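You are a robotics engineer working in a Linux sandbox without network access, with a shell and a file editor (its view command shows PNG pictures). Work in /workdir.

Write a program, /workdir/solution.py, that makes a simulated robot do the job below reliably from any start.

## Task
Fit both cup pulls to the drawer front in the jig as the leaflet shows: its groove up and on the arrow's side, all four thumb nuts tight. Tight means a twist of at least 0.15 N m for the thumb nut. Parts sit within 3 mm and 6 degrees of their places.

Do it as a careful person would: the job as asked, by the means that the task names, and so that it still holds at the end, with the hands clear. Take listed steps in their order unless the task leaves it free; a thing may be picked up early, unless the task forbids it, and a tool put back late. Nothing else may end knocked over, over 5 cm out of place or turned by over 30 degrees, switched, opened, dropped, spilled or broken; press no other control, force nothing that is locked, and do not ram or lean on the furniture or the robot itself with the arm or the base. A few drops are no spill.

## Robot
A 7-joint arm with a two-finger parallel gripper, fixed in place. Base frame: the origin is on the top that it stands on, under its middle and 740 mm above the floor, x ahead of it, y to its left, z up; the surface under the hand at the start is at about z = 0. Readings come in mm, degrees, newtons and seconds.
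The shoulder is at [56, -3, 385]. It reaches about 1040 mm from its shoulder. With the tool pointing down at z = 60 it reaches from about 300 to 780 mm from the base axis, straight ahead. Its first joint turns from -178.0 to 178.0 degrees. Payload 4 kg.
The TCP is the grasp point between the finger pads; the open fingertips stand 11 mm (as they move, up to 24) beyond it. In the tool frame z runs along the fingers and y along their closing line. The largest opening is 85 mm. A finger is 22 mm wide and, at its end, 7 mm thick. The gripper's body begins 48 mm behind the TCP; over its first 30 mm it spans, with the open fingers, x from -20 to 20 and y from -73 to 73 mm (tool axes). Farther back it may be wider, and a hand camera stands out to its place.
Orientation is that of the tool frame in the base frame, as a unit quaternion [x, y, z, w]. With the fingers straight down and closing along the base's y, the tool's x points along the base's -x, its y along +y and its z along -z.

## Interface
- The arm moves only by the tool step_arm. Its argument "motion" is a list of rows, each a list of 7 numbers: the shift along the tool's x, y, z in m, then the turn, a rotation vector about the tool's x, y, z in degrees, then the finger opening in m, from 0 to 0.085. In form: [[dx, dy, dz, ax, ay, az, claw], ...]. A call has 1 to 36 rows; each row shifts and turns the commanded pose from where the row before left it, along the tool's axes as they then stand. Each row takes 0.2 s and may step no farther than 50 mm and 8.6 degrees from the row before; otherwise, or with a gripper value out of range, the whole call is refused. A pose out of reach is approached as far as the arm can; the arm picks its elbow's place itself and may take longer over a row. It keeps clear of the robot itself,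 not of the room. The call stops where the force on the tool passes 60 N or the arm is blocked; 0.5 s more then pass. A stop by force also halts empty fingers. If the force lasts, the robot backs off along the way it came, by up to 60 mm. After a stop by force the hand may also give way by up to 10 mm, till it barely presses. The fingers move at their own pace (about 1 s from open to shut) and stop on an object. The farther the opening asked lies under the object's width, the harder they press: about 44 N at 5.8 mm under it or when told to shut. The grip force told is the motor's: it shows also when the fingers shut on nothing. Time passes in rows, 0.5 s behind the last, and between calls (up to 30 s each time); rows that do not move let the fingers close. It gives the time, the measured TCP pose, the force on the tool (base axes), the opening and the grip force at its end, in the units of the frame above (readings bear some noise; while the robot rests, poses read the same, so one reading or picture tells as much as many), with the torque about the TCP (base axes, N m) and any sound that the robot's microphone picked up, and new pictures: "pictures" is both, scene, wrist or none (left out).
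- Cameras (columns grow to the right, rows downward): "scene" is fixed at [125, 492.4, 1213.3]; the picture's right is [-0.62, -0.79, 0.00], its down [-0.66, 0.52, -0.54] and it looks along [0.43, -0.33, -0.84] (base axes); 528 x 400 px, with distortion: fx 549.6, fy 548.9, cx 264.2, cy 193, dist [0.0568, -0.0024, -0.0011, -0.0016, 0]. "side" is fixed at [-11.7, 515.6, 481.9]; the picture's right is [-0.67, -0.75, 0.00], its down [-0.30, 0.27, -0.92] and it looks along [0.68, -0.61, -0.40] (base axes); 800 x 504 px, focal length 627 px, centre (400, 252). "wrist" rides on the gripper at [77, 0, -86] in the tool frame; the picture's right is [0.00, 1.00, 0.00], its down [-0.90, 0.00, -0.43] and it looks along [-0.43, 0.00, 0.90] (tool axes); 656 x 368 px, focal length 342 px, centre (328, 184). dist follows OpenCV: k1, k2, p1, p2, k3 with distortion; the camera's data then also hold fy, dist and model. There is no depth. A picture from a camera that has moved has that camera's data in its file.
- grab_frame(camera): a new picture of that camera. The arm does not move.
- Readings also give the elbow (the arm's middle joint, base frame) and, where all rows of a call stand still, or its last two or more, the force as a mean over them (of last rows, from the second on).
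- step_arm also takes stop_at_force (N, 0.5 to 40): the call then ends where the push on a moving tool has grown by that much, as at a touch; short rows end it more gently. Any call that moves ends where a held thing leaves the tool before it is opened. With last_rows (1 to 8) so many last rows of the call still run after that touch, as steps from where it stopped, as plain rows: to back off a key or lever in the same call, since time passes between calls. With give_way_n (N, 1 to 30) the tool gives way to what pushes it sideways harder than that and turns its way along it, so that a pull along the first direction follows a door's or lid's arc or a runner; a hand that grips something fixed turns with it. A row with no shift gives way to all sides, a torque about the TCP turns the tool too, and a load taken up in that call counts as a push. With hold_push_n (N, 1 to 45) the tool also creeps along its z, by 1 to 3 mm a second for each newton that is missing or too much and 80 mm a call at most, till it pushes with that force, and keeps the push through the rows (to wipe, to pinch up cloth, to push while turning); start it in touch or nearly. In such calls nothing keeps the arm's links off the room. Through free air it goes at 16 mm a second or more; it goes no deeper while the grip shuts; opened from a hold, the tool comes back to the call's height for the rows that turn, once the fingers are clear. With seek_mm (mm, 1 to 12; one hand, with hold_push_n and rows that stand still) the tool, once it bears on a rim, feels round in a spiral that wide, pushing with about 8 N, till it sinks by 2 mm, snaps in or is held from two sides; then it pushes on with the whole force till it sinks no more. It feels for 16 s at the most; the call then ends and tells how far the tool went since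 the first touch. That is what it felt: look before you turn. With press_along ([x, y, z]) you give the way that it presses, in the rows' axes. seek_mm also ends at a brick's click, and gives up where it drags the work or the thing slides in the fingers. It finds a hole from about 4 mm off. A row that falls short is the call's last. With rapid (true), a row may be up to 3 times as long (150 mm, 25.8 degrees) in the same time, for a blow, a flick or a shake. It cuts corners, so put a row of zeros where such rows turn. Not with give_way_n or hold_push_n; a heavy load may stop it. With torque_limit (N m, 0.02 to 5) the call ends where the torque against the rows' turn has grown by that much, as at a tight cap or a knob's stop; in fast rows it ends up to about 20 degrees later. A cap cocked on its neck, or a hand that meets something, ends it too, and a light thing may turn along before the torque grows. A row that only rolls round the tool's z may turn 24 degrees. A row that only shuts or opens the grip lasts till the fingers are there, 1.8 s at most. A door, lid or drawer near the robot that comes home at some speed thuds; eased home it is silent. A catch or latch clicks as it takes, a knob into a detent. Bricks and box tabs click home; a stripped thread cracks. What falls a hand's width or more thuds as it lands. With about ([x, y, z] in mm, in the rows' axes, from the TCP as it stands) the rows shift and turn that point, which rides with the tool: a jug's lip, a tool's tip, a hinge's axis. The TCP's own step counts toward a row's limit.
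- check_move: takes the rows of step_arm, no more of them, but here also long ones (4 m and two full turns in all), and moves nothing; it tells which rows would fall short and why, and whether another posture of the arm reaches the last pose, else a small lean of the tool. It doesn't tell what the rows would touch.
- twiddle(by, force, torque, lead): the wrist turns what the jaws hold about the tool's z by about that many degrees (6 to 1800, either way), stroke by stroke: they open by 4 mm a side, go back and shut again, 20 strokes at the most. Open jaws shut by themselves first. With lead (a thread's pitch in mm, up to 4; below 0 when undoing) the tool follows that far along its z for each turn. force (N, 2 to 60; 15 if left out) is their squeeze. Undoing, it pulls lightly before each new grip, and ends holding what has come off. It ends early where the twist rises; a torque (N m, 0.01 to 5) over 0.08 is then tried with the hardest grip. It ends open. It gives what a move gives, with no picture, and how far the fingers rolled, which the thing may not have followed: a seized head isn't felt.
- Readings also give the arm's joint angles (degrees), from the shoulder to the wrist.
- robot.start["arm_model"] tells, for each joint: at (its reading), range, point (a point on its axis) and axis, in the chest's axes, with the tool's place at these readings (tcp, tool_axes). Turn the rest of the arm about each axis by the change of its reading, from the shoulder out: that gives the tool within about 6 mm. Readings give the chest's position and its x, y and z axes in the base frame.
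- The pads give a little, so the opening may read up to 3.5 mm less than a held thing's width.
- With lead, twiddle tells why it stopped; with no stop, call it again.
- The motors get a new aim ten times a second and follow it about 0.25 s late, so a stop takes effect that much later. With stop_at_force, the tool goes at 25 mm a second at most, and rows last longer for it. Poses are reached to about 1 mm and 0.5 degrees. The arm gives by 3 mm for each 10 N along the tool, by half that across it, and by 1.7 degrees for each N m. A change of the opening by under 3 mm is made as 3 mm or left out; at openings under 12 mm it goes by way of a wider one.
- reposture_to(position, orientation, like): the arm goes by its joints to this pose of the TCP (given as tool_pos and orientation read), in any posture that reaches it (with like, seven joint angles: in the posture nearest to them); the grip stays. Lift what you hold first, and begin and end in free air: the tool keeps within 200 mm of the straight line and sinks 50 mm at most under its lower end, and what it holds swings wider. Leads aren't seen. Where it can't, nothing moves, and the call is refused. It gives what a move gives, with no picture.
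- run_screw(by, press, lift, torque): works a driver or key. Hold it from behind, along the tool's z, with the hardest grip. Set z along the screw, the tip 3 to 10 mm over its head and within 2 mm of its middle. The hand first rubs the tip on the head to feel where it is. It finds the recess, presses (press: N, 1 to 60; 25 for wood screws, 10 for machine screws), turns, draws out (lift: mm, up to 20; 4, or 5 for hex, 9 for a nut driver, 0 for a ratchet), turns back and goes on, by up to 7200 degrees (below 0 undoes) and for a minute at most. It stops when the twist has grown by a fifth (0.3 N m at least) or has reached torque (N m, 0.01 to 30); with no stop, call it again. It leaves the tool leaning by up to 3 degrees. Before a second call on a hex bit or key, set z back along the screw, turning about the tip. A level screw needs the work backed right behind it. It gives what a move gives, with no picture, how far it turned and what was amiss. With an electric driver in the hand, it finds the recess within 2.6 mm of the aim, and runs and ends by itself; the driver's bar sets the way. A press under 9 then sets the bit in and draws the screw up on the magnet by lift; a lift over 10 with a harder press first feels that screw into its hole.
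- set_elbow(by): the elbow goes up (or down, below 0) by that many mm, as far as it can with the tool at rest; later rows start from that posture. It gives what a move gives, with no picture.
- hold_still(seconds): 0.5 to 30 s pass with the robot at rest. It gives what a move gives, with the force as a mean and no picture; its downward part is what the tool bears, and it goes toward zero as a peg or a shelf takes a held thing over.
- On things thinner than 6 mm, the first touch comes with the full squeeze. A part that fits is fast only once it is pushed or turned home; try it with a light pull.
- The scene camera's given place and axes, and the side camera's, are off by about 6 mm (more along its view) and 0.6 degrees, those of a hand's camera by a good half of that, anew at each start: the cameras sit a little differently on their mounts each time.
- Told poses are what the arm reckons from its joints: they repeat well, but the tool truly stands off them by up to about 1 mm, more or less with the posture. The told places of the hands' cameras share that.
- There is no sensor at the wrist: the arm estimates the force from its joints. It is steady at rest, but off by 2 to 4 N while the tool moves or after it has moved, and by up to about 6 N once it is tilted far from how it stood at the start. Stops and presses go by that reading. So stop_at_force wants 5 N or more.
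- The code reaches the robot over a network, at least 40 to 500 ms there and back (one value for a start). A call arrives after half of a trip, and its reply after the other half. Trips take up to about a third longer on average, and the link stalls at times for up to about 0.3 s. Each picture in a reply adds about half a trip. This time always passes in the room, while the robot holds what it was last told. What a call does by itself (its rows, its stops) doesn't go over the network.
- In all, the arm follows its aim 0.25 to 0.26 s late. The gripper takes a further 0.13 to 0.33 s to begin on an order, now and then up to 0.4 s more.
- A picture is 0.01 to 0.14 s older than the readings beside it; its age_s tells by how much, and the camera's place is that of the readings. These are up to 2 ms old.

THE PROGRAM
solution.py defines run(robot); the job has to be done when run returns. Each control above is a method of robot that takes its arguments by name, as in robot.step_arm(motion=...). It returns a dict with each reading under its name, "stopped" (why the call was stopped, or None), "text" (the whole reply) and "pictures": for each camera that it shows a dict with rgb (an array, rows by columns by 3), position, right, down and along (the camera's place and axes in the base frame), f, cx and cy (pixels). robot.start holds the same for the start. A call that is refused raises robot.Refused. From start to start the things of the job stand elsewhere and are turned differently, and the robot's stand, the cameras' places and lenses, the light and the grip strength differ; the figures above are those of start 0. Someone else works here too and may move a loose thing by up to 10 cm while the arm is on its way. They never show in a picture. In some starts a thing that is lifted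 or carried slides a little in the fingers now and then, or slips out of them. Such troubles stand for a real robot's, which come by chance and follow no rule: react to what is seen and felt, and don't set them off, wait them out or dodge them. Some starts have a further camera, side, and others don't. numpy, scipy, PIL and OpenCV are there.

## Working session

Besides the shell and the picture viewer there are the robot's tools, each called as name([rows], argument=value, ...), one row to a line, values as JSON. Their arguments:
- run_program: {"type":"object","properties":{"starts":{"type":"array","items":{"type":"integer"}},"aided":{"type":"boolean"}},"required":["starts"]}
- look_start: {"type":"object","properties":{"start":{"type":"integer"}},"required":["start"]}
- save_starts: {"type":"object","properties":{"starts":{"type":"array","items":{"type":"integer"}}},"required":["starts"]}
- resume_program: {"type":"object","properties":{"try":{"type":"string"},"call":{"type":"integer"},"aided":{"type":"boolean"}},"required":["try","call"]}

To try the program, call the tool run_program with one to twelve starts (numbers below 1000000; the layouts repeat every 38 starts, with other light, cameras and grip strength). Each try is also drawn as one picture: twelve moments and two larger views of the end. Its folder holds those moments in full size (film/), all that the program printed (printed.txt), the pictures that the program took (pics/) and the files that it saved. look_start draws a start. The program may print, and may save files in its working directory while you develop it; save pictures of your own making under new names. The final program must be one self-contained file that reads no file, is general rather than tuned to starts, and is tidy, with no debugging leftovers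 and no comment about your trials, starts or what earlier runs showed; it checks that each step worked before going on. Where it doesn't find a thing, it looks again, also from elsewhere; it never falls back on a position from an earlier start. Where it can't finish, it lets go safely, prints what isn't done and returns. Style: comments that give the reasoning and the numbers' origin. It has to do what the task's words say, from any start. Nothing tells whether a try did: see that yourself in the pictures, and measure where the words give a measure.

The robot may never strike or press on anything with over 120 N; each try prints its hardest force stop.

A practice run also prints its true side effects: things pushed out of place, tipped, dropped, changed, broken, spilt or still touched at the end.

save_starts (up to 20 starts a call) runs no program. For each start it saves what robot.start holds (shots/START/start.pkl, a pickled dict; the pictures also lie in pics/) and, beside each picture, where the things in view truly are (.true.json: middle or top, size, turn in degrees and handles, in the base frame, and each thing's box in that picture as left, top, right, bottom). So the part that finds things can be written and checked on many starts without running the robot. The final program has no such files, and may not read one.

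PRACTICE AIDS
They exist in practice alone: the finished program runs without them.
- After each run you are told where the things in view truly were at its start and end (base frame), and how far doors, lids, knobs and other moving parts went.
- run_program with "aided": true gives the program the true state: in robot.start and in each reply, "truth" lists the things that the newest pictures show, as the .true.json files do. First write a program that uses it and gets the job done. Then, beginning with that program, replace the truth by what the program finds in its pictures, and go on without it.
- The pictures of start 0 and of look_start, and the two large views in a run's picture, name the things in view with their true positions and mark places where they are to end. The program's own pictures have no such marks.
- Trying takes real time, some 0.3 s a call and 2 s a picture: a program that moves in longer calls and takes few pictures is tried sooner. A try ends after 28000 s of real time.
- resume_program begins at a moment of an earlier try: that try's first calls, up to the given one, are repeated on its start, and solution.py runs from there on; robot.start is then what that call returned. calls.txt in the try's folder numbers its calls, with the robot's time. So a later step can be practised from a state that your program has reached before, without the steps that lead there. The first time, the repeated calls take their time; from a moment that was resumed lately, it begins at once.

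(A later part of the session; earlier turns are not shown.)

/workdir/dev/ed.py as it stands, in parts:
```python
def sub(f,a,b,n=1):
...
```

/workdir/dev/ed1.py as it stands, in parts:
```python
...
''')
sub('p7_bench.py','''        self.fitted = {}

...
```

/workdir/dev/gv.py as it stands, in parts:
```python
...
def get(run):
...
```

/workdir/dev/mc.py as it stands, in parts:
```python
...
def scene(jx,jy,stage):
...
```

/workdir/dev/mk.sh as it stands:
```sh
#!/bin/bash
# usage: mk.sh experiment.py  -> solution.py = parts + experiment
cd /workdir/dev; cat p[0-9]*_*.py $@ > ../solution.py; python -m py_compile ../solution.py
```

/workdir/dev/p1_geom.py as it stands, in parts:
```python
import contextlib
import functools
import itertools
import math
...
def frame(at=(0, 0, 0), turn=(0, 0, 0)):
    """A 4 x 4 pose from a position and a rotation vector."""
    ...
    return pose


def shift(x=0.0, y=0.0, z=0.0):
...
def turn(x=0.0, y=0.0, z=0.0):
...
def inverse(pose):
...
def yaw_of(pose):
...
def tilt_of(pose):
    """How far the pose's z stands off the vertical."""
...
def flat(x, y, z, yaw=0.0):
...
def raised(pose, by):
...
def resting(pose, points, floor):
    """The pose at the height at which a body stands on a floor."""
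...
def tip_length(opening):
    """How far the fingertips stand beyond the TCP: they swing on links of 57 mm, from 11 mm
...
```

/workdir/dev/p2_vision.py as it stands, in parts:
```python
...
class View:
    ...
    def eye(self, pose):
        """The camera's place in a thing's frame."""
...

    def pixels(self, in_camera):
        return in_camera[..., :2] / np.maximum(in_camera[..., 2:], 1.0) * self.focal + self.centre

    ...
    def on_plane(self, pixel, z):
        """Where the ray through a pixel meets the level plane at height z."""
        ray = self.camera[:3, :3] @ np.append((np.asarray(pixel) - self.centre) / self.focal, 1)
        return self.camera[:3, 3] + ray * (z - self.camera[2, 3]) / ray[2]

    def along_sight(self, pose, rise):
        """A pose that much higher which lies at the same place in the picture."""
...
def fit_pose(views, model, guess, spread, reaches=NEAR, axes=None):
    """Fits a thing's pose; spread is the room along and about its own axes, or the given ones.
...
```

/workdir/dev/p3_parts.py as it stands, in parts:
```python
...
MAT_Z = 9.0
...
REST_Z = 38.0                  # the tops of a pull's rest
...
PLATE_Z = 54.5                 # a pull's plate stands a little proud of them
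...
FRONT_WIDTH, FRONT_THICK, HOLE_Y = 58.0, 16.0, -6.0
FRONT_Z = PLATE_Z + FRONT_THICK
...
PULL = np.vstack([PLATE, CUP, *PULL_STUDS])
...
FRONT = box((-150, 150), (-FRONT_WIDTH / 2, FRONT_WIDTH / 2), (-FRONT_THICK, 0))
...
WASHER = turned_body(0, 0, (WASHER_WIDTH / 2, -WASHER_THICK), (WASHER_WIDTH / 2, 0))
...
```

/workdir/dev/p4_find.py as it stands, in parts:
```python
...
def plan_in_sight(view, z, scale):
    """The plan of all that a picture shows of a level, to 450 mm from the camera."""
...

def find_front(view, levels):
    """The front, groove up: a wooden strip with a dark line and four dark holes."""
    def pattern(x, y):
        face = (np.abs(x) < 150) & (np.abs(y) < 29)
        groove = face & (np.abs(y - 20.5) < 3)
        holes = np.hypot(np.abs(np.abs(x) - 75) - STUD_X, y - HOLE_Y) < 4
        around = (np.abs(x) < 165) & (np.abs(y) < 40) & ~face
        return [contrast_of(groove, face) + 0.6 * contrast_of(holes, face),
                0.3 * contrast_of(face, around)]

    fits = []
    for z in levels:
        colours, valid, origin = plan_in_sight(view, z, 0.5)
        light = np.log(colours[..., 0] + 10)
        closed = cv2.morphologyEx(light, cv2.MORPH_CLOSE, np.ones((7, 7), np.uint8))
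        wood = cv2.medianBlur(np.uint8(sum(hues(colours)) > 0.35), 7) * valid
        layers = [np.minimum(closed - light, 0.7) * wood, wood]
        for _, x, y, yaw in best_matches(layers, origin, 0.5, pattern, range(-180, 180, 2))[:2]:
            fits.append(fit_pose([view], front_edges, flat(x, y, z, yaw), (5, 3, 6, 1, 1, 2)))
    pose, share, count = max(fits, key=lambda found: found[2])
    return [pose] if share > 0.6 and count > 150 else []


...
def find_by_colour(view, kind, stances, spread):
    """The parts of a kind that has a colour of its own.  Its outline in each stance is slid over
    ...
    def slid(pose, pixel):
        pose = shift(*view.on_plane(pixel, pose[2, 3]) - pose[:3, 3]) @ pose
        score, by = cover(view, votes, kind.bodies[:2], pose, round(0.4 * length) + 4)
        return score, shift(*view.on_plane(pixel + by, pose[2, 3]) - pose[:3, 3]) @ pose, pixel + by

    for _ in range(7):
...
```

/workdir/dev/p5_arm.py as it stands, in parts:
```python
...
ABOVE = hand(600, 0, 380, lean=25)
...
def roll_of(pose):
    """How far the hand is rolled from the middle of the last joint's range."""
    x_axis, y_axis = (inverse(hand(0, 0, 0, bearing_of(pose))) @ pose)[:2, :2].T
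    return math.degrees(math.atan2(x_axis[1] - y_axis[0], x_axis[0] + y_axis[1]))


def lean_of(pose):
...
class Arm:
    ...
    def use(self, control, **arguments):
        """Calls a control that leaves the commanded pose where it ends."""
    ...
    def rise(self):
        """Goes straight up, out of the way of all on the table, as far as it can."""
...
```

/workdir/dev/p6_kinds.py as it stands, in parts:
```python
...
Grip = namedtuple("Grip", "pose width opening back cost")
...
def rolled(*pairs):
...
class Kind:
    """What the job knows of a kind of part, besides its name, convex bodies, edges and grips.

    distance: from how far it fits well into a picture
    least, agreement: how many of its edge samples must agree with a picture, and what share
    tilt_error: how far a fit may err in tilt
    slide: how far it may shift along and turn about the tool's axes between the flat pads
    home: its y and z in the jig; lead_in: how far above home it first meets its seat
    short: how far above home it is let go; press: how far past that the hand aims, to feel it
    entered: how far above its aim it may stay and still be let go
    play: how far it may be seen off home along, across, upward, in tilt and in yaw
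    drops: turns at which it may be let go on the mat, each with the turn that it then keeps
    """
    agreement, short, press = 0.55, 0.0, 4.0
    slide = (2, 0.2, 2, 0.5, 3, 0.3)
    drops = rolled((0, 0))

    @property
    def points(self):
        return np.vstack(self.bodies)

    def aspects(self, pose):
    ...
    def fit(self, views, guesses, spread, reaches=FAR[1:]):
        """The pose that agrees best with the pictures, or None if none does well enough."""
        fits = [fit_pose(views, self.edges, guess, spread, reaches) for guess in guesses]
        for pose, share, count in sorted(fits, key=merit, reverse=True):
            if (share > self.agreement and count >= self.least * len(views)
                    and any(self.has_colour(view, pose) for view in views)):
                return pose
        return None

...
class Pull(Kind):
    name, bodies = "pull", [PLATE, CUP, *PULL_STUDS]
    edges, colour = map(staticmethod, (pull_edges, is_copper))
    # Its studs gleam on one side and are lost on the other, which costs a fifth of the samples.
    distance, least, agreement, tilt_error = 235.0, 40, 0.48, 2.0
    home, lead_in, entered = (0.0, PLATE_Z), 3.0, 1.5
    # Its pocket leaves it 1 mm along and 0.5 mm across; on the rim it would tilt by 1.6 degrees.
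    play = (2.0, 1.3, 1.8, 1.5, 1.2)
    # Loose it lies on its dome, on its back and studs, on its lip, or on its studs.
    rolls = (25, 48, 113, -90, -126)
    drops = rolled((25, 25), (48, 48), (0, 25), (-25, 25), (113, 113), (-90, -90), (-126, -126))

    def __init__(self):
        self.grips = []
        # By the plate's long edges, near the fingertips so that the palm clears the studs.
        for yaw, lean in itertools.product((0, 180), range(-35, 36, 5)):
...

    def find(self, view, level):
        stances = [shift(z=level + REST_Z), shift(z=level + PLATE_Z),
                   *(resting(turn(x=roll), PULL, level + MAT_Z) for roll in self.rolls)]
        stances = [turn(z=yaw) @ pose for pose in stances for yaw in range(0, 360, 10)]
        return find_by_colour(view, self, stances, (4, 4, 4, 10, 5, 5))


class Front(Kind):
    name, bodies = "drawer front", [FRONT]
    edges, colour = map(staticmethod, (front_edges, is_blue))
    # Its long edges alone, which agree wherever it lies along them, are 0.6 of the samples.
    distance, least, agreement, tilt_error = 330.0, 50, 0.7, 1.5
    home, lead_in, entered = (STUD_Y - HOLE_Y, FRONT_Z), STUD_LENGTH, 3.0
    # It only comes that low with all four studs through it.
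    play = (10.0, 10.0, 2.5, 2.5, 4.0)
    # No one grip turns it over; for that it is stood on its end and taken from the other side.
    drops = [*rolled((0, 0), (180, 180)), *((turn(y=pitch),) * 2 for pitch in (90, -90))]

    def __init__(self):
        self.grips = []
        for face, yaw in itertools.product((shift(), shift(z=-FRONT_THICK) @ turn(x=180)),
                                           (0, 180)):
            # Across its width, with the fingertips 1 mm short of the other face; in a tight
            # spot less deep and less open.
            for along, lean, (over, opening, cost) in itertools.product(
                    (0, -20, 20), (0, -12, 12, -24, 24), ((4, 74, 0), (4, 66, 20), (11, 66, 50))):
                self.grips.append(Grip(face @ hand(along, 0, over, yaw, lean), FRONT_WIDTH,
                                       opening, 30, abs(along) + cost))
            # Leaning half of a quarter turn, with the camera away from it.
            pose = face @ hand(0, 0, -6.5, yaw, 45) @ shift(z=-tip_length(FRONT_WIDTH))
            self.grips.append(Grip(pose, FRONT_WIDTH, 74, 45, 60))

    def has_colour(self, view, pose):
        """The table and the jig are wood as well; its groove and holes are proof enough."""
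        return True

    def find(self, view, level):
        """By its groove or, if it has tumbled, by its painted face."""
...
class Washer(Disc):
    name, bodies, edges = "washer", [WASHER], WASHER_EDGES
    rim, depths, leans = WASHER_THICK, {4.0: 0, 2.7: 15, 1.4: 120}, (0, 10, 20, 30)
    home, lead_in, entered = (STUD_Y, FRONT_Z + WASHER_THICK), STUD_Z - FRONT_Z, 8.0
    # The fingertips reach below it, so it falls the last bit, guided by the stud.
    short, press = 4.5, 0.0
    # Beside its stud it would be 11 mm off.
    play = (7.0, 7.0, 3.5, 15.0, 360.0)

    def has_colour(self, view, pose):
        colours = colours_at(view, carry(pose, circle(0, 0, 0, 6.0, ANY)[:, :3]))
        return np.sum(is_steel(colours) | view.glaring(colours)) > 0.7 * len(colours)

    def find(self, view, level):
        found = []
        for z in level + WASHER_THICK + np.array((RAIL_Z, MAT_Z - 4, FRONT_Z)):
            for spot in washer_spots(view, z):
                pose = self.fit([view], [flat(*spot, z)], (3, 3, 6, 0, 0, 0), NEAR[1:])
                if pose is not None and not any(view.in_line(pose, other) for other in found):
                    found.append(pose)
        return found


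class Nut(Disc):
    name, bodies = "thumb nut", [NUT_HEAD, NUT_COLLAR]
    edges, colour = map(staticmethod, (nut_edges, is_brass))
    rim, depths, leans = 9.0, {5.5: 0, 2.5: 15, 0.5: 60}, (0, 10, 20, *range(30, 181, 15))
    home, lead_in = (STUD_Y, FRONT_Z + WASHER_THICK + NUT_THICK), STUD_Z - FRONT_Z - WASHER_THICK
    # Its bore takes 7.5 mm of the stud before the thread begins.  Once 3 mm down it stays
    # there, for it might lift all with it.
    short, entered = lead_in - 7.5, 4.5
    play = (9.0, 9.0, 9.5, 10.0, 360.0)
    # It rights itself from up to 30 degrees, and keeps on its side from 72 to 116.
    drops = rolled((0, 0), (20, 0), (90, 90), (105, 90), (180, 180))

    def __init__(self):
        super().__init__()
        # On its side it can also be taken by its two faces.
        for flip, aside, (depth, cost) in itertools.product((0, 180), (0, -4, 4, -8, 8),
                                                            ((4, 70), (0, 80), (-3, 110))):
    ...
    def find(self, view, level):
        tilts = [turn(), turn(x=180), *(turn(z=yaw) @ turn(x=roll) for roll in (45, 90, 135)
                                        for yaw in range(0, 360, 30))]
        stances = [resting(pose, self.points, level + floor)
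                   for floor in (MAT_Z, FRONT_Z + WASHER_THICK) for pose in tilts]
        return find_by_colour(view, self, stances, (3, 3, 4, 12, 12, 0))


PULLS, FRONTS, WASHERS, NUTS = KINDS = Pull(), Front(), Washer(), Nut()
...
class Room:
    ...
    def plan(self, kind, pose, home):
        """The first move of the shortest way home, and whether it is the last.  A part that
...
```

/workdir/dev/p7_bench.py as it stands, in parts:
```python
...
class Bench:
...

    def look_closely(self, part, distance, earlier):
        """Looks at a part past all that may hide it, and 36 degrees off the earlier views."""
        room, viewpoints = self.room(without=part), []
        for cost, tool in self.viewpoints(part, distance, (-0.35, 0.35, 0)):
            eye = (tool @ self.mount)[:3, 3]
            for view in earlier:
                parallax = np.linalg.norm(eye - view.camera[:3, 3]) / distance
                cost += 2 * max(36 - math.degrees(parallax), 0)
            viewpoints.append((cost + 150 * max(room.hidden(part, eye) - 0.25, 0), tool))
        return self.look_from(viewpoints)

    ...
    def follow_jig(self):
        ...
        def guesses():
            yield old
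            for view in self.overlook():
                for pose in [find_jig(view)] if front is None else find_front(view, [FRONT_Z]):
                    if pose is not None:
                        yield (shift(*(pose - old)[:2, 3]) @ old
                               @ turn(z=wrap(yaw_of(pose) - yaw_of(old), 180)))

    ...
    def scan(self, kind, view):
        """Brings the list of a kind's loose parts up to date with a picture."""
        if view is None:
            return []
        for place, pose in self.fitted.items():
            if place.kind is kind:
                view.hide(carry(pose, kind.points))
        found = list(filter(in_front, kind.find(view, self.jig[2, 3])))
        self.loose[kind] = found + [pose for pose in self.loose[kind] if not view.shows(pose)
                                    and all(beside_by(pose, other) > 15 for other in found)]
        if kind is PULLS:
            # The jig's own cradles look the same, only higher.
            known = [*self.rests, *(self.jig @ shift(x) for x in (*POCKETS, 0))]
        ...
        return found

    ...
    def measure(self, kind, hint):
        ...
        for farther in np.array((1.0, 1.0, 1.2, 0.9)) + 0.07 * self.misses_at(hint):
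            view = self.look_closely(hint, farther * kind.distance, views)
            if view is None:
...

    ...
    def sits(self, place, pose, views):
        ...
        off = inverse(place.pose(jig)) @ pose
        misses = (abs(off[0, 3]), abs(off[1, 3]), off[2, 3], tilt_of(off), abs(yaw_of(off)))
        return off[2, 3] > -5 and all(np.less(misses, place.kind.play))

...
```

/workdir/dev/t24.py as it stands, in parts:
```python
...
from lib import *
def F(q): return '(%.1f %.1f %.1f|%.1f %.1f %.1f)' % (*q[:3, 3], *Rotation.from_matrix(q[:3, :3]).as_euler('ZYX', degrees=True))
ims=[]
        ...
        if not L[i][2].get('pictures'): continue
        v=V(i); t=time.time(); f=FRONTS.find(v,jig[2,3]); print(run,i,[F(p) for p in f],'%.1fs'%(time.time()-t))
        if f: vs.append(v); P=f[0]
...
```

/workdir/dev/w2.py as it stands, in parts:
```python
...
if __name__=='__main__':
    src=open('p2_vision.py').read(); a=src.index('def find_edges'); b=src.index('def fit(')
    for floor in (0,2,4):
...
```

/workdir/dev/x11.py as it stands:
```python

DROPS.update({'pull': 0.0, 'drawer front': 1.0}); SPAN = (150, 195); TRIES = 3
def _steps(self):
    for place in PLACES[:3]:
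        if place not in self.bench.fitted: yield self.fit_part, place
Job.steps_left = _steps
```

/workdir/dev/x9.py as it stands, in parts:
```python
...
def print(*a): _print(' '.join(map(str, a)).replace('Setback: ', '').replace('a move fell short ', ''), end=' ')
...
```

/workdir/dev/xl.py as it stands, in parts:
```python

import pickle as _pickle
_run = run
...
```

View /workdir/v/a.png

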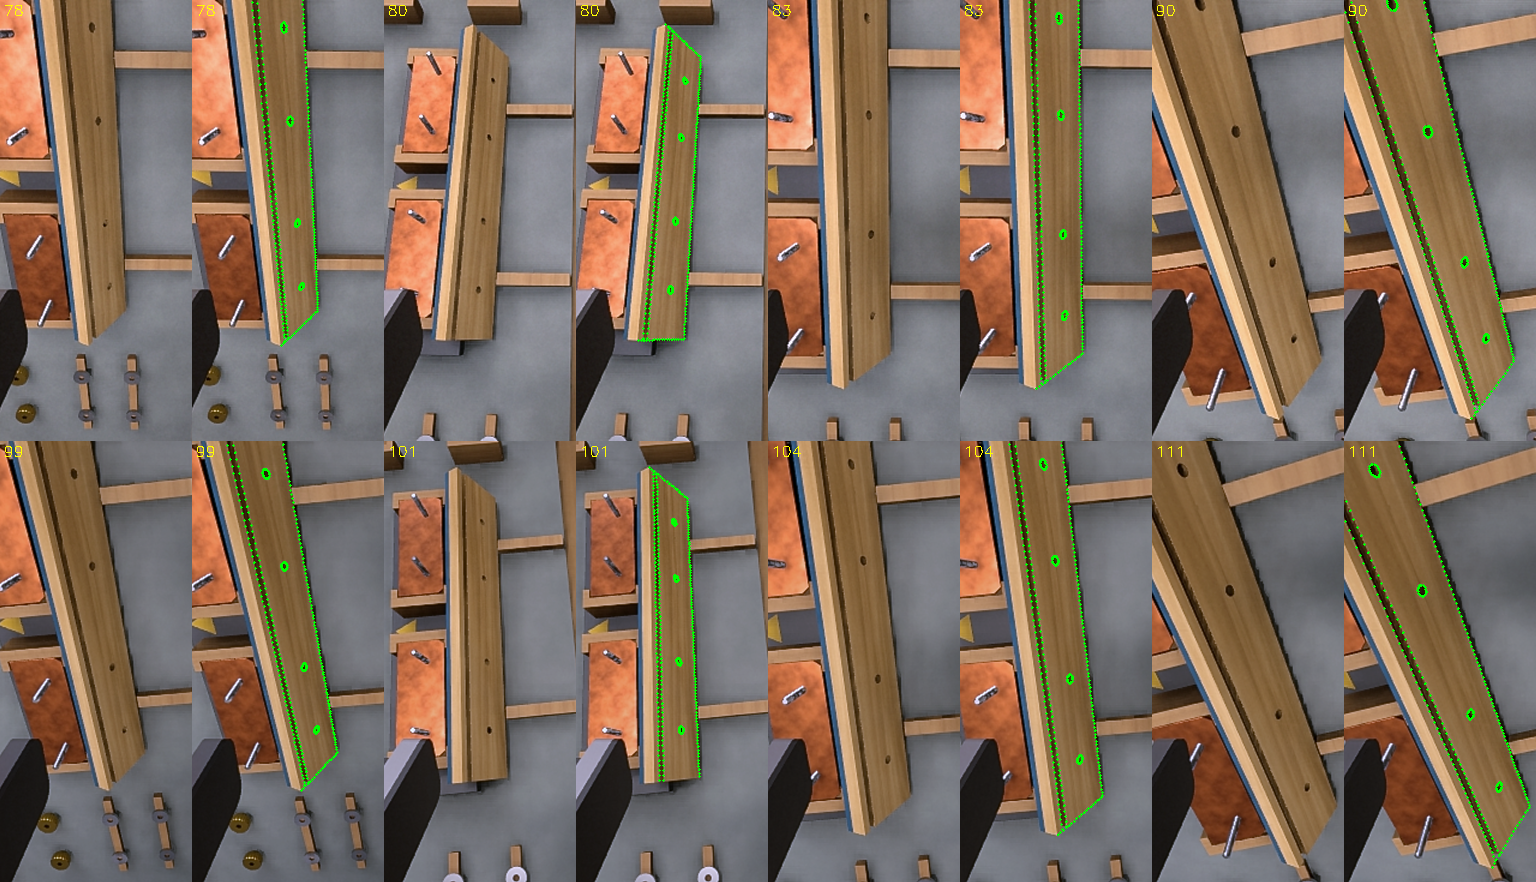

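```bash
cd /workdir/dev; cat ed.py; cat > /tmp/e.py <<'E'
from ed import sub
sub('p1_geom.py','import contextlib\n','import contextlib\nimport copy\n')
sub('p2_vision.py','''    def pixels(self, in_camera):''','''    def within(self, pose):
        """The same view with a thing's frame for the base frame."""
        view = copy.copy(self)
        view.camera = inverse(pose) @ self.camera
        return view

    def pixels(self, in_camera):''')
sub('p2_vision.py','''        """Where the ray through a pixel meets the level plane at height z."""''','''        """Where the ray through a pixel meets the level plane at height z; far off, if nowhere."""''')
sub('p2_vision.py','''(z - self.camera[2, 3]) / ray[2]

    def along''','''(z - self.camera[2, 3]) / min(ray[2], -0.01)

    def along''')
sub('p4_find.py','''def find_front(view, levels):
    """The front, groove up: a wooden strip with a dark line and four dark holes."""''','''def find_front(view, planes, yaws=range(-180, 180, 2)):
    """The front's grooved face near one of the planes: a wooden strip with a dark line and four
    dark holes."""''')
sub('p4_find.py','''    for z in levels:
        colours, valid, origin = plan_in_sight(view, z, 0.5)
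''','''    for plane in planes:
        colours, valid, origin = plan_in_sight(view.within(plane), 0, 0.5)
''')
sub('p4_find.py','''pattern, range(-180, 180, 2))[:2]:
            fits.append(fit_pose([view], front_edges, flat(x, y, z, yaw), (5, 3, 6, 1, 1, 2)))
    pose, share, count = max(fits, key=lambda found: found[2])
''','''pattern, yaws)[:2]:
            spread = (5, 3, 6, 1 + tilt_of(plane) / 10, 1, 2)
            fits.append(fit_pose([view], front_edges, plane @ flat(x, y, 0, yaw), spread))
    pose, share, count = max(fits, key=lambda found: found[2], default=(None, 0, 0))
''')
sub('p4_find.py','''        return score, shift(*view.on_plane(pixel + by, pose[2, 3]) - pose[:3, 3]) @ pose, pixel + by
''','''        pixel = pixel + by
        return score, shift(*view.on_plane(pixel, pose[2, 3]) - pose[:3, 3]) @ pose, pixel
''')
sub('p5_arm.py','''        range."""
        self.rise()
        self.use("reposture_to", position=ABOVE[:3, 3].tolist(), like=[0, 20, 0, 100, 0, 35, 0],
                 orientation=Rotation.from_matrix(ABOVE[:3, :3]).as_quat().tolist())
''','''        range.  If it finds no way there, it carries on as it stands."""
        self.rise()
        with contextlib.suppress(Setback):
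            self.use("reposture_to", like=[0, 20, 0, 100, 0, 35, 0], position=ABOVE[:3, 3].tolist(),
                     orientation=Rotation.from_matrix(ABOVE[:3, :3]).as_quat().tolist())
''')
f='p6_kinds.py'
sub(f,'''    distance: from how far it fits well into a picture
''','''    distance, slant: from how far it fits well into a picture, and how far off its z it is seen
''')
sub(f,'''along, across, upward, in tilt and in yaw''','''along, across and upward, and in roll, pitch and yaw''')
sub(f,'''    agreement, short, press = 0.55, 0.0, 4.0''','''    slant, agreement, short, press = 90.0, 0.55, 0.0, 4.0''')
sub(f,'''    # Its pocket leaves it 1 mm along and 0.5 mm across; on the rim it would tilt by 1.6 degrees.
    play = (2.0, 1.3, 1.8, 1.5, 1.2)''','''    # Its pocket leaves it 1 mm along and 0.5 mm across.  On the rim it would roll by 4 degrees
    # or pitch by 1.6.
    play = (2.0, 1.4, 1.8, 3.0, 1.5, 1.2)''')
sub(f,'''    def find(self, view, level):
        stances = [shift(z=level + REST_Z), shift(z=level + PLATE_Z),
                   *(resting(turn(x=roll), PULL, level + MAT_Z) for roll in self.rolls)]
        stances = [turn(z=yaw) @ pose for''','''    def find(self, view, jig):
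        stances = [shift(z=REST_Z), shift(z=PLATE_Z),
                   *(resting(turn(x=roll), PULL, MAT_Z) for roll in self.rolls)]
        stances = [jig @ turn(z=yaw) @ pose for''')
sub(f,'''    distance, least, agreement, tilt_error = 330.0, 50, 0.7, 1.5''','''    distance, slant, least, agreement, tilt_error = 330.0, 50.0, 50, 0.7, 1.5''')
sub(f,'''(10.0, 10.0, 2.5, 2.5, 4.0)''','''(10.0, 10.0, 2.5, 3.5, 2.5, 4.0)''')
sub(f,'''    drops = [*rolled((0, 0), (180, 180)), *((turn(y=pitch),) * 2 for pitch in (90, -90))]''','''    drops = [*rolled((0, 0), (45, 0), (-45, 0), (180, 180)),
             *((turn(y=pitch),) * 2 for pitch in (90, -90))]''')
sub(f,'''FRONT_WIDTH, 74, 45, 60))
''','''FRONT_WIDTH, 74, 45, 60))
        # By a long side.  If it leans on the jig, a finger just fits between the middle blocks.
        for side, flip, along in itertools.product((1, -1), (0, 180), range(-24, 25)):
            pose = shift(along, side * FRONT_WIDTH / 2, -FRONT_THICK / 2) @ turn(x=side * 90)
            self.grips.append(Grip(pose @ turn(z=flip) @ shift(z=14 - tip_length(FRONT_THICK)),
                                   FRONT_THICK, 26, 35, 80 + abs(along) / 4))
''')
sub(f,'''    def find(self, view, level):
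        """By its groove or, if it has tumbled, by its painted face."""
        stances = [resting(turn(z=yaw) @ turn(x=roll), FRONT, level + MAT_Z + 5)
                   for roll in (180, 140, -140) for yaw in range(0, 360, 6)]
        return (find_front(view, (level + 30, level + 75))
                or find_by_colour(view, self, stances, (5, 5, 6, 12, 2, 3)))
''','''    def find(self, view, jig):
        """By its groove, lying low or high or leaning on the jig; else by its painted face."""
        slopes = [jig @ turn(z=yaw) @ shift(0, -55, 40) @ turn(x=roll)
                  for yaw in (0, 180) for roll in (30, 60, 85)]
        stances = [jig @ resting(turn(z=yaw) @ turn(x=roll), FRONT, MAT_Z + 5)
                   for roll in (180, 140, -140) for yaw in range(0, 360, 6)]
        return (find_front(view, [raised(jig, 30), raised(jig, 75)])
                or find_front(view, [slope for slope in slopes if view.eye(slope)[2] > 80],
                              [yaw + by for yaw in (0, 180) for by in range(-10, 11, 2)])
                or find_by_colour(view, self, stances, (5, 5, 6, 12, 2, 3)))
''')
sub(f,'''(7.0, 7.0, 3.5, 15.0, 360.0)''','''(7.0, 7.0, 3.5, 15.0, 15.0, 360.0)''')
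sub(f,'''(9.0, 9.0, 9.5, 10.0, 360.0)''','''(9.0, 9.0, 9.5, 10.0, 10.0, 360.0)''')
sub(f,'''    def find(self, view, level):
        found = []
        for z in level + WASHER''','''    def find(self, view, jig):
        found = []
        for z in jig[2, 3] + WASHER''')
sub(f,'''    def find(self, view, level):
        tilts''','''    def find(self, view, jig):
        tilts''')
sub(f,'''resting(pose, self.points, level + floor)''','''resting(pose, self.points, jig[2, 3] + floor)''')
f='p7_bench.py'
sub(f,'kind.find(view, self.jig[2, 3])','kind.find(view, self.jig)')
sub(f,'''else find_front(view, [FRONT_Z]):''','''else find_front(view, [front]):''')
sub(f,'''    def look_closely(self, part, distance, earlier):''','''    def look_closely(self, part, distance, slant, earlier):''')
sub(f,'''            for view in earlier:
                parallax''','''            sight = (eye - part[:3, 3]) / np.linalg.norm(eye - part[:3, 3])
            cost += 6 * max(math.degrees(math.acos(abs(sight @ part[:3, 2]))) - slant, 0)
            for view in earlier:
                parallax''')
sub(f,'farther * kind.distance, views)','farther * kind.distance, kind.slant, views)')
sub(f,'''        misses = (abs(off[0, 3]), abs(off[1, 3]), off[2, 3], tilt_of(off), abs(yaw_of(off)))
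''','''        tilts = np.degrees(np.arctan2(np.abs(off[1::-1, 2]), off[2, 2]))
        misses = (*np.abs(off[:2, 3]), off[2, 3], *tilts, abs(yaw_of(off)))
''')
E
PYTHONPATH=.:$PYTHONPATH python /tmp/e.py; sed -i 's/find(v,jig\[2,3\])/find(v,jig)/' mv.py t24.py; grep -n "\.find(" b1.py b2.py mc.py t25.py; cat t25.py; cat > t26.py <<'E'
import gv,time
from lib import *
def F(q): return '(%.1f %.1f %.1f|%.1f %.1f %.1f)' % (*q[:3, 3], *Rotation.from_matrix(q[:3, :3]).as_euler('ZYX', degrees=True))
for run,idx in (('030_start1',range(76,98)),('024_start34',range(97,113))):
    V,jig,L=gv.get(run)
    for i in idx:
        if not L[i][2].get('pictures'): continue
        v=V(i); t=time.time(); f=FRONTS.find(v,jig); print(run,i,(inverse(jig)@v.camera)[:3,3].round(),[F(inverse(jig)@p) for p in f],'%.1fs'%(time.time()-t))
E
python t26.py
```

```text
def sub(f,a,b,n=1):
    s=open('/workdir/dev/'+f).read(); assert a in s,(f,a); open('/workdir/dev/'+f,'w').write(s.replace(a,b,n))
b1.py:6:        t=time.time(); ps=kind.find(V[tag],J[2,3])
b1.py:11:    print(i,[(p[:3,3].round(1),p[:3,2].round(2),round(tilt_of(p))) for p in NUTS.find(V(i),0)])
from mc import *
def F(q): return '(%.0f %.0f %.0f|x%s z%s)' % (*q[:3, 3], q[:3,0].round(1), q[:3,2].round(1))
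for jx,jy in itertools.product((600,650),(-90,10,60)):
    jig,room=scene(jx,jy,2); pose=jig@flat(0,-75,19)@turn(x=180); home=FRONT_PLACE.pose(jig); print(jx,jy)
    for k in range(5):
        t=time.time(); w=room.plan(FRONTS,pose,home)
        if w is None: print('  NONE'); break
        part,g,end,last=w; print('  cost',g.cost,'lean %.0f roll %.0f ->'%(lean_of(part@g.pose),roll_of(part@g.pose)),F(inverse(jig)@end),'lean %.0f roll %.0f %.1fs'%(lean_of(end@g.pose),roll_of(end@g.pose),time.time()-t))
        if last: break
        pose=raised(end,-3)
030_start1 76 [-22.   1. 218.] [] 1.8s
030_start1 77 [178.   1. 218.] [] 1.7s
030_start1 78 [ 114. -115.  350.] ['(4.9 -53.2 42.7|-0.1 -0.2 61.5)'] 2.3s
030_start1 79 [111. 116. 350.] [] 2.3s
030_start1 80 [-135. -142.  410.] ['(4.6 -53.6 42.8|0.0 0.1 61.6)'] 2.3s
030_start1 83 [  26. -105.  336.] ['(4.5 -53.1 42.3|-0.1 0.0 61.4)'] 1.4s
030_start1 84 [265.  21. 280.] [] 1.9s
030_start1 85 [182.  25. 265.] [] 1.4s
030_start1 86 [  1.  26. 264.] [] 1.3s
030_start1 87 [-173.   29.  264.] [] 1.3s
030_start1 88 [-265. -143.  264.] [] 1.4s
030_start1 89 [ -91. -130.  264.] [] 1.5s
030_start1 90 [  90. -124.  265.] ['(4.7 -53.1 41.9|-0.1 -0.1 61.2)'] 1.5s
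030_start1 91 [ 225. -114.  277.] [] 1.4s
030_start1 92 [ 302. -104.  277.] [] 2.1s
030_start1 93 [280. 120. 272.] [] 2.3s
030_start1 94 [225. 139. 277.] [] 1.7s
030_start1 95 [ 89. 152. 265.] [] 1.4s
030_start1 96 [-93. 161. 265.] [] 1.5s
030_start1 97 [-270.  179.  265.] [] 1.4s
024_start34 97 [-22.  -7. 218.] [] 1.8s
024_start34 98 [178.  -5. 217.] [] 1.8s
024_start34 99 [ 103. -142.  349.] ['(0.1 -53.5 42.0|-0.3 0.0 62.2)'] 2.3s
024_start34 100 [126.  89. 350.] [] 2.2s
024_start34 101 [-148. -139.  412.] ['(-0.0 -53.7 42.8|-0.2 0.2 62.5)'] 2.5s
024_start34 104 [  17. -121.  335.] ['(-0.1 -53.4 42.1|-0.3 0.0 62.2)'] 1.7s
024_start34 105 [289.  19. 279.] [] 2.1s
024_start34 106 [182.  17. 264.] [] 1.3s
024_start34 107 [  2.  17. 264.] [] 1.3s
024_start34 108 [-173.   13.  264.] [] 1.3s
024_start34 109 [-277. -167.  264.] [] 1.6s
024_start34 110 [ -95. -146.  264.] [] 1.5s
024_start34 111 [  89. -135.  264.] ['(-0.3 -53.4 42.0|-0.3 0.0 62.0)'] 1.4s
024_start34 112 [ 249. -124.  271.] ['(-0.1 -53.3 42.6|-0.2 0.4 62.2)'] 1.4s
```

```bash
cd /workdir/dev; cat mc.py; cat > t27.py <<'E'
from mc import *
def F(q): return '(%.0f %.0f %.0f|x%s z%s)' % (*q[:3, 3], q[:3,0].round(1), q[:3,2].round(1))
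rnd=np.random.default_rng(0)
for jx,jy in itertools.product((600,650),(-90,-40,10,60)):
    jig,room=scene(jx+rnd.uniform(-1,1),jy+rnd.uniform(-1,1),2); pose=jig@flat(rnd.uniform(-6,6),-53.2,42.2)@turn(x=61.5); home=FRONT_PLACE.pose(jig); print(jig[:2,3])
    for k in range(1):
        t=time.time(); w=room.plan(FRONTS,pose,home)
        if w is None: print('  NONE'); break
        part,g,end,last=w; print('  cost',g.cost,(inverse(jig)@part@g.pose)[:3,3],'lean %.0f roll %.0f ->'%(lean_of(part@g.pose),roll_of(part@g.pose)),F(inverse(jig)@end),'lean %.0f roll %.0f %.1fs'%(lean_of(end@g.pose),roll_of(end@g.pose),time.time()-t))
        if last: break
E
python t27.py
```

```text
"""planner coverage: python mc.py kind n seed"""
from lib import *
import time,sys,pickle
def scene(jx,jy,stage):
    jig=flat(jx,jy,0); room=Room(jig)
    for y in (-50,65): room.add(jig@shift(265,y,REST_Z),CRADLE)
    for x in (-100,100): room.add(jig@shift(x,-103,19),[box((-10,10),(-25,25),(0,))])
    for x in (-235,-295):
        for y in (-15,-70):
            for s in (-1,1): room.add(jig@shift(x+s*6,y,RAIL_Z),[box((-2,2),(-14,14),(0,))])
    if stage<=2: room.add(jig@shift(0,-103,35),[FRONT]) if stage<2 else None
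    if stage==0: room.add(jig@shift(265,65,REST_Z),PULLS.bodies)
    for p in PLACES[:stage]: room.add(p.pose(jig),p.kind.bodies)
    return jig,room
if __name__=='__main__':
    rng=np.random.default_rng(int(sys.argv[3])); res=[]
    while len(res)<int(sys.argv[2]):
        jx,jy=rng.choice([600,650]),rng.choice([-90,-40,10,60])
        if sys.argv[1]=='pull':
            kind,stage=PULLS,rng.integers(2); roll=rng.choice(kind.rolls); at=rng.uniform((60,-130),(300,130)); yaw=rng.normal(0,35)+180*(rng.random()<.1)
        else:
            kind,stage=NUTS,rng.integers(7,11); roll=rng.choice([0,90,90,180]); at=rng.uniform((-300,-130),(180,150)); yaw=rng.uniform(0,360)
        jig,room=scene(jx,jy,stage)
        pose=resting(jig@flat(*at,0,yaw)@turn(x=roll),kind.points,MAT_Z)
        if room.gap(carry(pose,np.vstack([kind.points,filled(PLATE,4)]) if kind is PULLS else kind.points),0)<-0.5: continue
        if kind is NUTS and room.gap(carry(pose,kind.points),12)>-1 and rng.random()<.7: continue
        t=time.time(); w=room.plan(kind,pose,raised(PLACES[stage].pose(jig),kind.short)); res.append(w is not None)
        print(jx,jy,at.round(),'yaw %.0f roll %d %.1fs'%(wrap(yaw),roll,time.time()-t),'NONE' if w is None else 'last' if w[3] else 'park w%d tilt %.0f'%(w[1].width,tilt_of(w[2])),flush=True)
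    print(np.mean(res))
[600.27 -90.46]
  cost 81.5 [  0.49 -27.49  72.78] lean 28 roll -12 -> (0 112 44|x[1. 0. 0.] z[ 0.  -0.7  0.7]) lean 45 roll 6 0.6s
[599.03 -39.37]
  cost 81.0 [  0.95 -27.49  72.78] lean 28 roll -7 -> (0 112 44|x[1. 0. 0.] z[ 0.  -0.7  0.7]) lean 45 roll 11 0.5s
[600.21  10.46]
  cost 80.0 [  0.52 -27.49  72.78] lean 28 roll -2 -> (0 112 44|x[1. 0. 0.] z[ 0.  -0.7  0.7]) lean 45 roll 16 0.5s
[600.87  60.63]
  cost 81.5 [  0.03 -27.49  72.78] lean 28 roll 4 -> (0 112 44|x[1. 0. 0.] z[ 0.  -0.7  0.7]) lean 45 roll 21 0.5s
[650.71 -90.93]
  cost 80.5 [  0.76 -27.49  72.78] lean 28 roll -11 -> (0 112 44|x[1. 0. 0.] z[ 0.  -0.7  0.7]) lean 45 roll 5 0.5s
[649.35 -39.27]
  cost 80.0 [  0.5  -27.49  72.78] lean 28 roll -6 -> (0 112 44|x[1. 0. 0.] z[ 0.  -0.7  0.7]) lean 45 roll 10 0.5s
[649.6    9.85]
  cost 81.25 [ -0.66 -27.49  72.78] lean 28 roll -2 -> (0 112 44|x[1. 0. 0.] z[ 0.  -0.7  0.7]) lean 45 roll 15 0.5s
[649.25  60.34]
  cost 80.5 [ -0.23 -27.49  72.78] lean 28 roll 3 -> (-110 112 44|x[1. 0. 0.] z[ 0.  -0.7  0.7]) lean 45 roll 23 0.5s
```

```bash
cd /workdir/dev; sed -i 's/^import pickle as _pickle/import pickle as _pickle\nimport warnings as _w; _w.simplefilter("ignore")/' xl.py; ./mk.sh x9.py x11.py xl.py; awk 'length>100{print FILENAME": "FNR}' p[0-9]*_*.py
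```

```text
(no output)
```

run_program(starts=[1,34,5,9,12], aided=true)

```text
start 1: the program ran to its end; ended at 620 s after 135 calls; force stops 0; side effects: none; picture: runs/031_start1/film.png
truly, at the start (base frame, mm): drawer front middle [650.0, -93.0, 27.0], turned -180.0 degrees; copper cup pull middle [915.0, -40.0, 41.0], turned -180.0 degrees; copper cup pull middle [915.0, 75.0, 41.0], turned -180.0 degrees; thick washer middle [415.0, -60.0, 19.0], turned -180.0 degrees; thick washer middle [355.0, -60.0, 19.0], turned -180.0 degrees; thick washer middle [415.0, -5.0, 19.0], turned -180.0 degrees; thick washer middle [355.0, -5.0, 19.0], turned -180.0 degrees; thumb nut middle [415.0, 65.0, 16.0], turned 180.0 degrees; thumb nut middle [355.0, 65.0, 16.0], turned 180.0 degrees; thumb nut middle [398.0, 141.0, 16.0], turned -94.0 degrees; thumb nut middle [355.0, 125.0, 16.0], turned 180.0 degrees; drawer leaflet middle [688.0, -314.0, 133.0], turned 178.0 degrees
truly, at the end (base frame, mm): drawer front middle [648.0, -68.0, 27.0], turned -179.0 degrees; copper cup pull middle [725.0, 10.0, 57.0], turned 180.0 degrees; copper cup pull middle [575.0, 10.0, 57.0], turned 180.0 degrees; thick washer middle [415.0, -60.0, 19.0], turned -180.0 degrees; thick washer middle [355.0, -60.0, 19.0], turned -180.0 degrees; thick washer middle [415.0, -5.0, 19.0], turned -180.0 degrees; thick washer middle [355.0, -5.0, 19.0], turned -180.0 degrees; thumb nut middle [415.0, 65.0, 16.0], turned -180.0 degrees; thumb nut middle [355.0, 65.0, 16.0], turned -180.0 degrees; thumb nut middle [398.0, 141.0, 16.0], turned -94.0 degrees; thumb nut middle [355.0, 125.0, 16.0], turned -180.0 degrees
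(DROP ront). no loose drawer front can be found and taken. no loose drawer front can be found and taken. Stopped: 3 tries have failed. Not done: 1 x drawer front to fit, 4 x washer to fit, 4 x thumb nut to fit, 4 x thumb nut to tighten.

start 34: the program ran to its end; ended at 291 s after 98 calls; force stops 0; side effects: none; picture: runs/031_start34/film.png
truly, at the start (base frame, mm): drawer front middle [600.0, -143.0, 27.0], turned -180.0 degrees; copper cup pull middle [865.0, -90.0, 41.0], turned -180.0 degrees; copper cup pull middle [865.0, 25.0, 41.0], turned -180.0 degrees; thick washer middle [365.0, -110.0, 19.0], turned -180.0 degrees; thick washer middle [305.0, -110.0, 19.0], turned -180.0 degrees; thick washer middle [365.0, -55.0, 19.0], turned -180.0 degrees; thick washer middle [305.0, -55.0, 19.0], turned -180.0 degrees; thumb nut middle [365.0, 15.0, 16.0], turned 180.0 degrees; thumb nut middle [305.0, 15.0, 16.0], turned 180.0 degrees; thumb nut middle [365.0, 75.0, 16.0], turned 180.0 degrees; thumb nut middle [290.0, 90.0, 16.0], turned 59.0 degrees; drawer leaflet middle [603.0, -330.0, 133.0], turned 170.0 degrees; pull jig middle [600.0, -40.0, 32.0], turned -180.0 degrees; drawer project board middle [600.0, -20.0, 19.0], turned -180.0 degrees
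truly, at the end (base frame, mm): drawer front middle [600.0, -40.0, 63.0], turned 180.0 degrees; copper cup pull middle [674.0, -40.0, 57.0], turned -180.0 degrees; copper cup pull middle [524.0, -40.0, 57.0], turned -180.0 degrees; thick washer middle [365.0, -110.0, 19.0], turned -180.0 degrees; thick washer middle [305.0, -110.0, 19.0], turned -180.0 degrees; thick washer middle [365.0, -55.0, 19.0], turned -180.0 degrees; thick washer middle [305.0, -55.0, 19.0], turned -180.0 degrees; thumb nut middle [365.0, 15.0, 16.0], turned -180.0 degrees; thumb nut middle [305.0, 15.0, 16.0], turned -180.0 degrees; thumb nut middle [365.0, 75.0, 16.0], turned -180.0 degrees; thumb nut middle [290.0, 90.0, 16.0], turned 59.0 degrees; pull jig middle [600.0, -40.0, 32.0], turned -180.0 degrees; drawer project board middle [600.0, -20.0, 19.0], turned -180.0 degrees
Done.

start 5: the program ran to its end; ended at 394 s after 114 calls; force stops 0; side effects: none; picture: runs/031_start5/film.png
truly, at the start (base frame, mm): drawer front middle [650.0, -143.0, 27.0], turned -180.0 degrees; copper cup pull middle [915.0, -90.0, 41.0], turned -180.0 degrees; copper cup pull middle [915.0, 25.0, 41.0], turned -180.0 degrees; thick washer middle [415.0, -110.0, 19.0], turned -180.0 degrees; thick washer middle [355.0, -110.0, 19.0], turned -180.0 degrees; thick washer middle [415.0, -55.0, 19.0], turned -180.0 degrees; thick washer middle [355.0, -55.0, 19.0], turned -180.0 degrees; thumb nut middle [415.0, 15.0, 16.0], turned 180.0 degrees; thumb nut middle [355.0, 15.0, 16.0], turned 180.0 degrees; thumb nut middle [402.0, 65.0, 16.0], turned 88.0 degrees; thumb nut middle [345.0, 59.0, 16.0], turned 58.0 degrees; pull jig middle [650.0, -40.0, 32.0], turned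 -180.0 degrees; drawer project board middle [650.0, -20.0, 19.0], turned -180.0 degrees
truly, at the end (base frame, mm): drawer front middle [652.0, -40.0, 63.0], turned 180.0 degrees; copper cup pull middle [726.0, -40.0, 57.0], turned -180.0 degrees; copper cup pull middle [576.0, -40.0, 57.0], turned 180.0 degrees; thick washer middle [415.0, -110.0, 19.0], turned 180.0 degrees; thick washer middle [355.0, -110.0, 19.0], turned 180.0 degrees; thick washer middle [415.0, -55.0, 19.0], turned 180.0 degrees; thick washer middle [355.0, -55.0, 19.0], turned 180.0 degrees; thumb nut middle [415.0, 15.0, 16.0], turned 180.0 degrees; thumb nut middle [355.0, 15.0, 16.0], turned 180.0 degrees; thumb nut middle [402.0, 65.0, 16.0], turned 88.0 degrees; thumb nut middle [345.0, 59.0, 16.0], turned 58.0 degrees; pull jig middle [650.0, -40.0, 32.0], turned -180.0 degrees; drawer project board middle [650.0, -20.0, 19.0], turned 180.0 degrees
(DROP ront). Done.

start 9: the program ran to its end; ended at 212 s after 69 calls; force stops 0; side effects: none; picture: runs/031_start9/film.png
truly, at the start (base frame, mm): drawer front middle [650.0, -193.0, 27.0], turned -180.0 degrees; copper cup pull middle [915.0, -140.0, 41.0], turned -180.0 degrees; copper cup pull middle [915.0, -25.0, 41.0], turned -180.0 degrees; thick washer middle [415.0, -160.0, 19.0], turned -180.0 degrees; thick washer middle [355.0, -160.0, 19.0], turned -180.0 degrees; thick washer middle [415.0, -105.0, 19.0], turned -180.0 degrees; thick washer middle [355.0, -105.0, 19.0], turned -180.0 degrees; thumb nut middle [421.0, -21.0, 16.0], turned 13.0 degrees; thumb nut middle [355.0, -35.0, 16.0], turned 180.0 degrees; thumb nut middle [425.0, 31.0, 16.0], turned -87.0 degrees; thumb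 nut middle [374.0, 30.0, 16.0], turned -53.0 degrees
truly, at the end (base frame, mm): drawer front middle [651.0, -89.0, 63.0], turned 180.0 degrees; copper cup pull middle [726.0, -90.0, 57.0], turned -180.0 degrees; copper cup pull middle [576.0, -90.0, 57.0], turned -180.0 degrees; thick washer middle [415.0, -160.0, 19.0], turned -180.0 degrees; thick washer middle [355.0, -160.0, 19.0], turned -180.0 degrees; thick washer middle [415.0, -105.0, 19.0], turned -180.0 degrees; thick washer middle [355.0, -105.0, 19.0], turned -180.0 degrees; thumb nut middle [421.0, -21.0, 16.0], turned 13.0 degrees; thumb nut middle [355.0, -35.0, 16.0], turned -180.0 degrees; thumb nut middle [425.0, 31.0, 16.0], turned -86.0 degrees; thumb nut middle [374.0, 30.0, 16.0], turned -52.0 degrees; pull jig middle [650.0, -90.0, 32.0], turned -180.0 degrees; drawer project board middle [650.0, -70.0, 19.0], turned -180.0 degrees
Done.

start 12: the program ran to its end; ended at 391 s after 111 calls; force stops 0; side effects: none; picture: runs/031_start12/film.png
truly, at the start (base frame, mm): drawer front middle [600.0, -143.0, 27.0], turned -180.0 degrees; copper cup pull middle [865.0, -90.0, 41.0], turned -180.0 degrees; copper cup pull middle [865.0, 25.0, 41.0], turned -180.0 degrees; thick washer middle [365.0, -110.0, 19.0], turned -180.0 degrees; thick washer middle [305.0, -110.0, 19.0], turned -180.0 degrees; thick washer middle [365.0, -55.0, 19.0], turned -180.0 degrees; thick washer middle [305.0, -55.0, 19.0], turned -180.0 degrees; thumb nut middle [355.0, 33.0, 16.0], turned -133.0 degrees; thumb nut middle [305.0, 15.0, 16.0], turned 180.0 degrees; thumb nut middle [365.0, 75.0, 16.0], turned 180.0 degrees; thumb nut middle [288.0, 73.0, 16.0], turned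 -34.0 degrees; pull jig middle [600.0, -40.0, 32.0], turned -180.0 degrees; drawer project board middle [600.0, -20.0, 19.0], turned -180.0 degrees
truly, at the end (base frame, mm): drawer front middle [601.0, -40.0, 63.0], turned -179.0 degrees; copper cup pull middle [676.0, -40.0, 57.0], turned -180.0 degrees; copper cup pull middle [526.0, -40.0, 57.0], turned 180.0 degrees; thick washer middle [365.0, -110.0, 19.0], turned 180.0 degrees; thick washer middle [305.0, -110.0, 19.0], turned -180.0 degrees; thick washer middle [365.0, -55.0, 19.0], turned -180.0 degrees; thick washer middle [305.0, -55.0, 19.0], turned -180.0 degrees; thumb nut middle [355.0, 33.0, 16.0], turned -133.0 degrees; thumb nut middle [305.0, 15.0, 16.0], turned -180.0 degrees; thumb nut middle [365.0, 75.0, 16.0], turned -180.0 degrees; thumb nut middle [288.0, 73.0, 16.0], turned -34.0 degrees; pull jig middle [600.0, -40.0, 32.0], turned -180.0 degrees; drawer project board middle [600.0, -20.0, 19.0], turned -180.0 degrees
(DROP ront). Done.
```

```bash
cd /workdir/runs; for s in 1 5 12; do echo == $s; sed -n '/measure front/,$p' 031_start$s/trace.txt; done; echo; head -22 031_start34/trace.txt
```

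```text
== 1
#63 measure front (650.4 -93.0 35.9|-0.0 -0.1 -0.1) true 650 -93 27 y-180 t0
#67  took lean 0 roll -9 w 58.0 cost 0
#71 SETBACK a move fell short (DROP ront)
#73 jig (650.1 10.1 0.5|0.0 0.0 -0.0)
#79 measure front None hint (650.1 10.4 38.5|0.0 0.0 0.0)
#81 measure front (648.4 -67.9 19.4|0.5 -0.0 -179.8) true 648 -68 27 y-179 t180
#81  plan None
#85 measure front None hint (711.7 -67.8 18.5|0.4 0.4 179.6)
#101 measure front None hint (705.3 -80.3 9.4|0.5 -0.2 174.0)
#103 SETBACK no loose drawer front can be found and taken
#105 jig (650.1 10.1 0.5|0.0 0.0 -0.0)
#109 measure front (648.1 -67.6 19.3|0.5 -0.0 -179.7) true 648 -68 27 y-179 t180
#109  plan None
#113 measure front None hint (711.8 -67.5 18.6|0.4 0.3 179.7)
#131 measure front None hint (705.1 -80.7 8.8|0.5 -0.1 174.0)
#133 SETBACK no loose drawer front can be found and taken
#133 SETBACK 3 tries have failed
== 5
#52 measure front (650.1 -143.2 34.9|-0.0 -0.0 -0.2) true 650 -143 27 y180 t0
#56  took lean 0 roll -13 w 58.0 cost 0
#60 SETBACK a move fell short (DROP ront)
#62 jig (650.3 -40.2 -0.2|-0.0 0.0 -0.0)
#68 measure front None hint (651.5 -40.4 37.8|0.0 0.0 0.0)
#70 measure front (653.5 -121.0 18.8|1.5 0.0 -179.7) true 653 -121 27 y-178 t180
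#70  plan ('park', '(-0.0 112.0 12.1|0.0 0.0 180.0)')
#74  took lean 0 roll -13 w 58.0 cost 0
#82 measure front (649.8 71.8 8.9|-0.1 0.0 179.9) true 650 72 17 y180 t180
#82  plan ('park', '(-110.1 112.0 162.0|90.0 90.0 0.0)')
#86  took lean 45 roll 7 w 58.0 cost 60
#91 measure front (539.5 72.6 159.1|164.0 89.7 74.3) true 540 65 177 y14 t90
#96  took lean 45 roll -81 w 58.0 cost 60
#100 SETBACK reposture_to was refused (it found no way there; nothing moved)
#101  seat (0.1 -0.0 0.0|-0.0 -0.0 0.0)
#106  in (1.0 0.0 1.2|0.1 -0.1 0.1)
#112 measure front (651.4 -40.0 70.4|-0.1 0.0 -0.4) true 652 -40 63 y180 t0
#112  sits True (1.0 0.2 0.0|-0.0 0.0 -0.4)
== 12
#54 measure front (600.2 -143.0 36.3|0.1 0.0 -0.0) true 600 -143 27 y-180 t0
#58  took lean 0 roll -15 w 58.0 cost 0
#62 SETBACK a move fell short (DROP ront)
#64 jig (599.8 -40.0 0.8|0.0 0.0 -0.0)
#70 measure front None hint (600.0 -40.0 38.8|0.0 0.0 0.0)
#72 measure front (604.8 -121.7 20.2|0.4 0.0 -179.8) true 605 -122 27 y-180 t180
#72  plan ('park', '(-0.0 112.0 12.1|0.0 0.0 180.0)')
#76  took lean 0 roll -13 w 58.0 cost 50
#84 measure front (599.9 72.0 9.6|-0.0 0.1 -179.9) true 600 72 17 y180 t180
#84  plan ('park', '(-110.1 112.0 161.9|90.0 90.0 0.0)')
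#88  took lean 45 roll 8 w 58.0 cost 60
#93 measure front (489.6 72.8 159.5|-73.2 89.9 -163.3) true 489 65 178 y98 t91
#99  took lean 45 roll -80 w 58.0 cost 60
#102  seat (0.5 0.2 0.0|0.1 -0.0 0.0)
#104  in (1.4 0.2 1.1|0.3 -0.4 -0.1)
#109 measure front (600.6 -39.8 71.9|0.6 -0.0 -0.3) true 601 -40 63 y-179 t0
#109  sits True (0.7 0.2 0.6|0.6 -0.1 -0.3)

#9 jig (600.4 -40.3 -0.1|-0.1 -0.0 -0.0) mount (0.2 -2.3 2.4|-0.2 -0.0 -0.1)
#13 survey [2, 1, 6, 4] 2
#15 measure pull (865.4 -90.1 39.3|-0.1 0.2 -0.7) true 865 -90 41 y-180 t0
#19  took lean 20 roll -6 w 41.5 cost 0
#23  seat (-0.1 0.2 -0.5|-0.0 0.0 -0.0)
#40  rub False
#40  in (-1.1 0.4 1.0|0.2 -0.6 -0.1)
#45 measure pull (675.0 -40.2 54.2|0.0 -0.1 -0.4) true 674 -40 57 y-180 t0
#45  sits True (-0.4 0.1 -0.3|0.1 -0.1 -0.4)
#47 measure pull (865.4 25.0 39.2|-0.2 0.1 -0.7) true 865 25 41 y-180 t0
#51  took lean 20 roll 2 w 41.9 cost 0
#55  seat (0.1 0.1 -0.2|-0.0 -0.0 -0.0)
#72  rub False
#72  in (-0.3 -0.1 1.3|-0.1 -0.4 0.0)
#77 measure pull (524.8 -40.6 54.3|0.2 -0.3 -0.2) true 524 -40 57 y-180 t0
#77  sits True (-0.7 -0.4 -0.1|0.3 -0.3 -0.2)
#79 measure front (600.3 -143.4 35.0|-0.1 -0.0 -0.3) true 600 -143 27 y-180 t0
#83  took lean 0 roll -15 w 58.0 cost 0
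#86  seat (-0.5 -0.2 0.0|0.2 0.0 0.0)
#91  in (0.3 0.0 1.0|0.1 -0.2 -0.1)
#96 measure front (600.3 -40.6 70.8|-0.2 -0.0 -0.2) true 600 -40 63 y180 t0
#96  sits True (-0.1 -0.4 0.4|-0.1 -0.0 -0.2)
```

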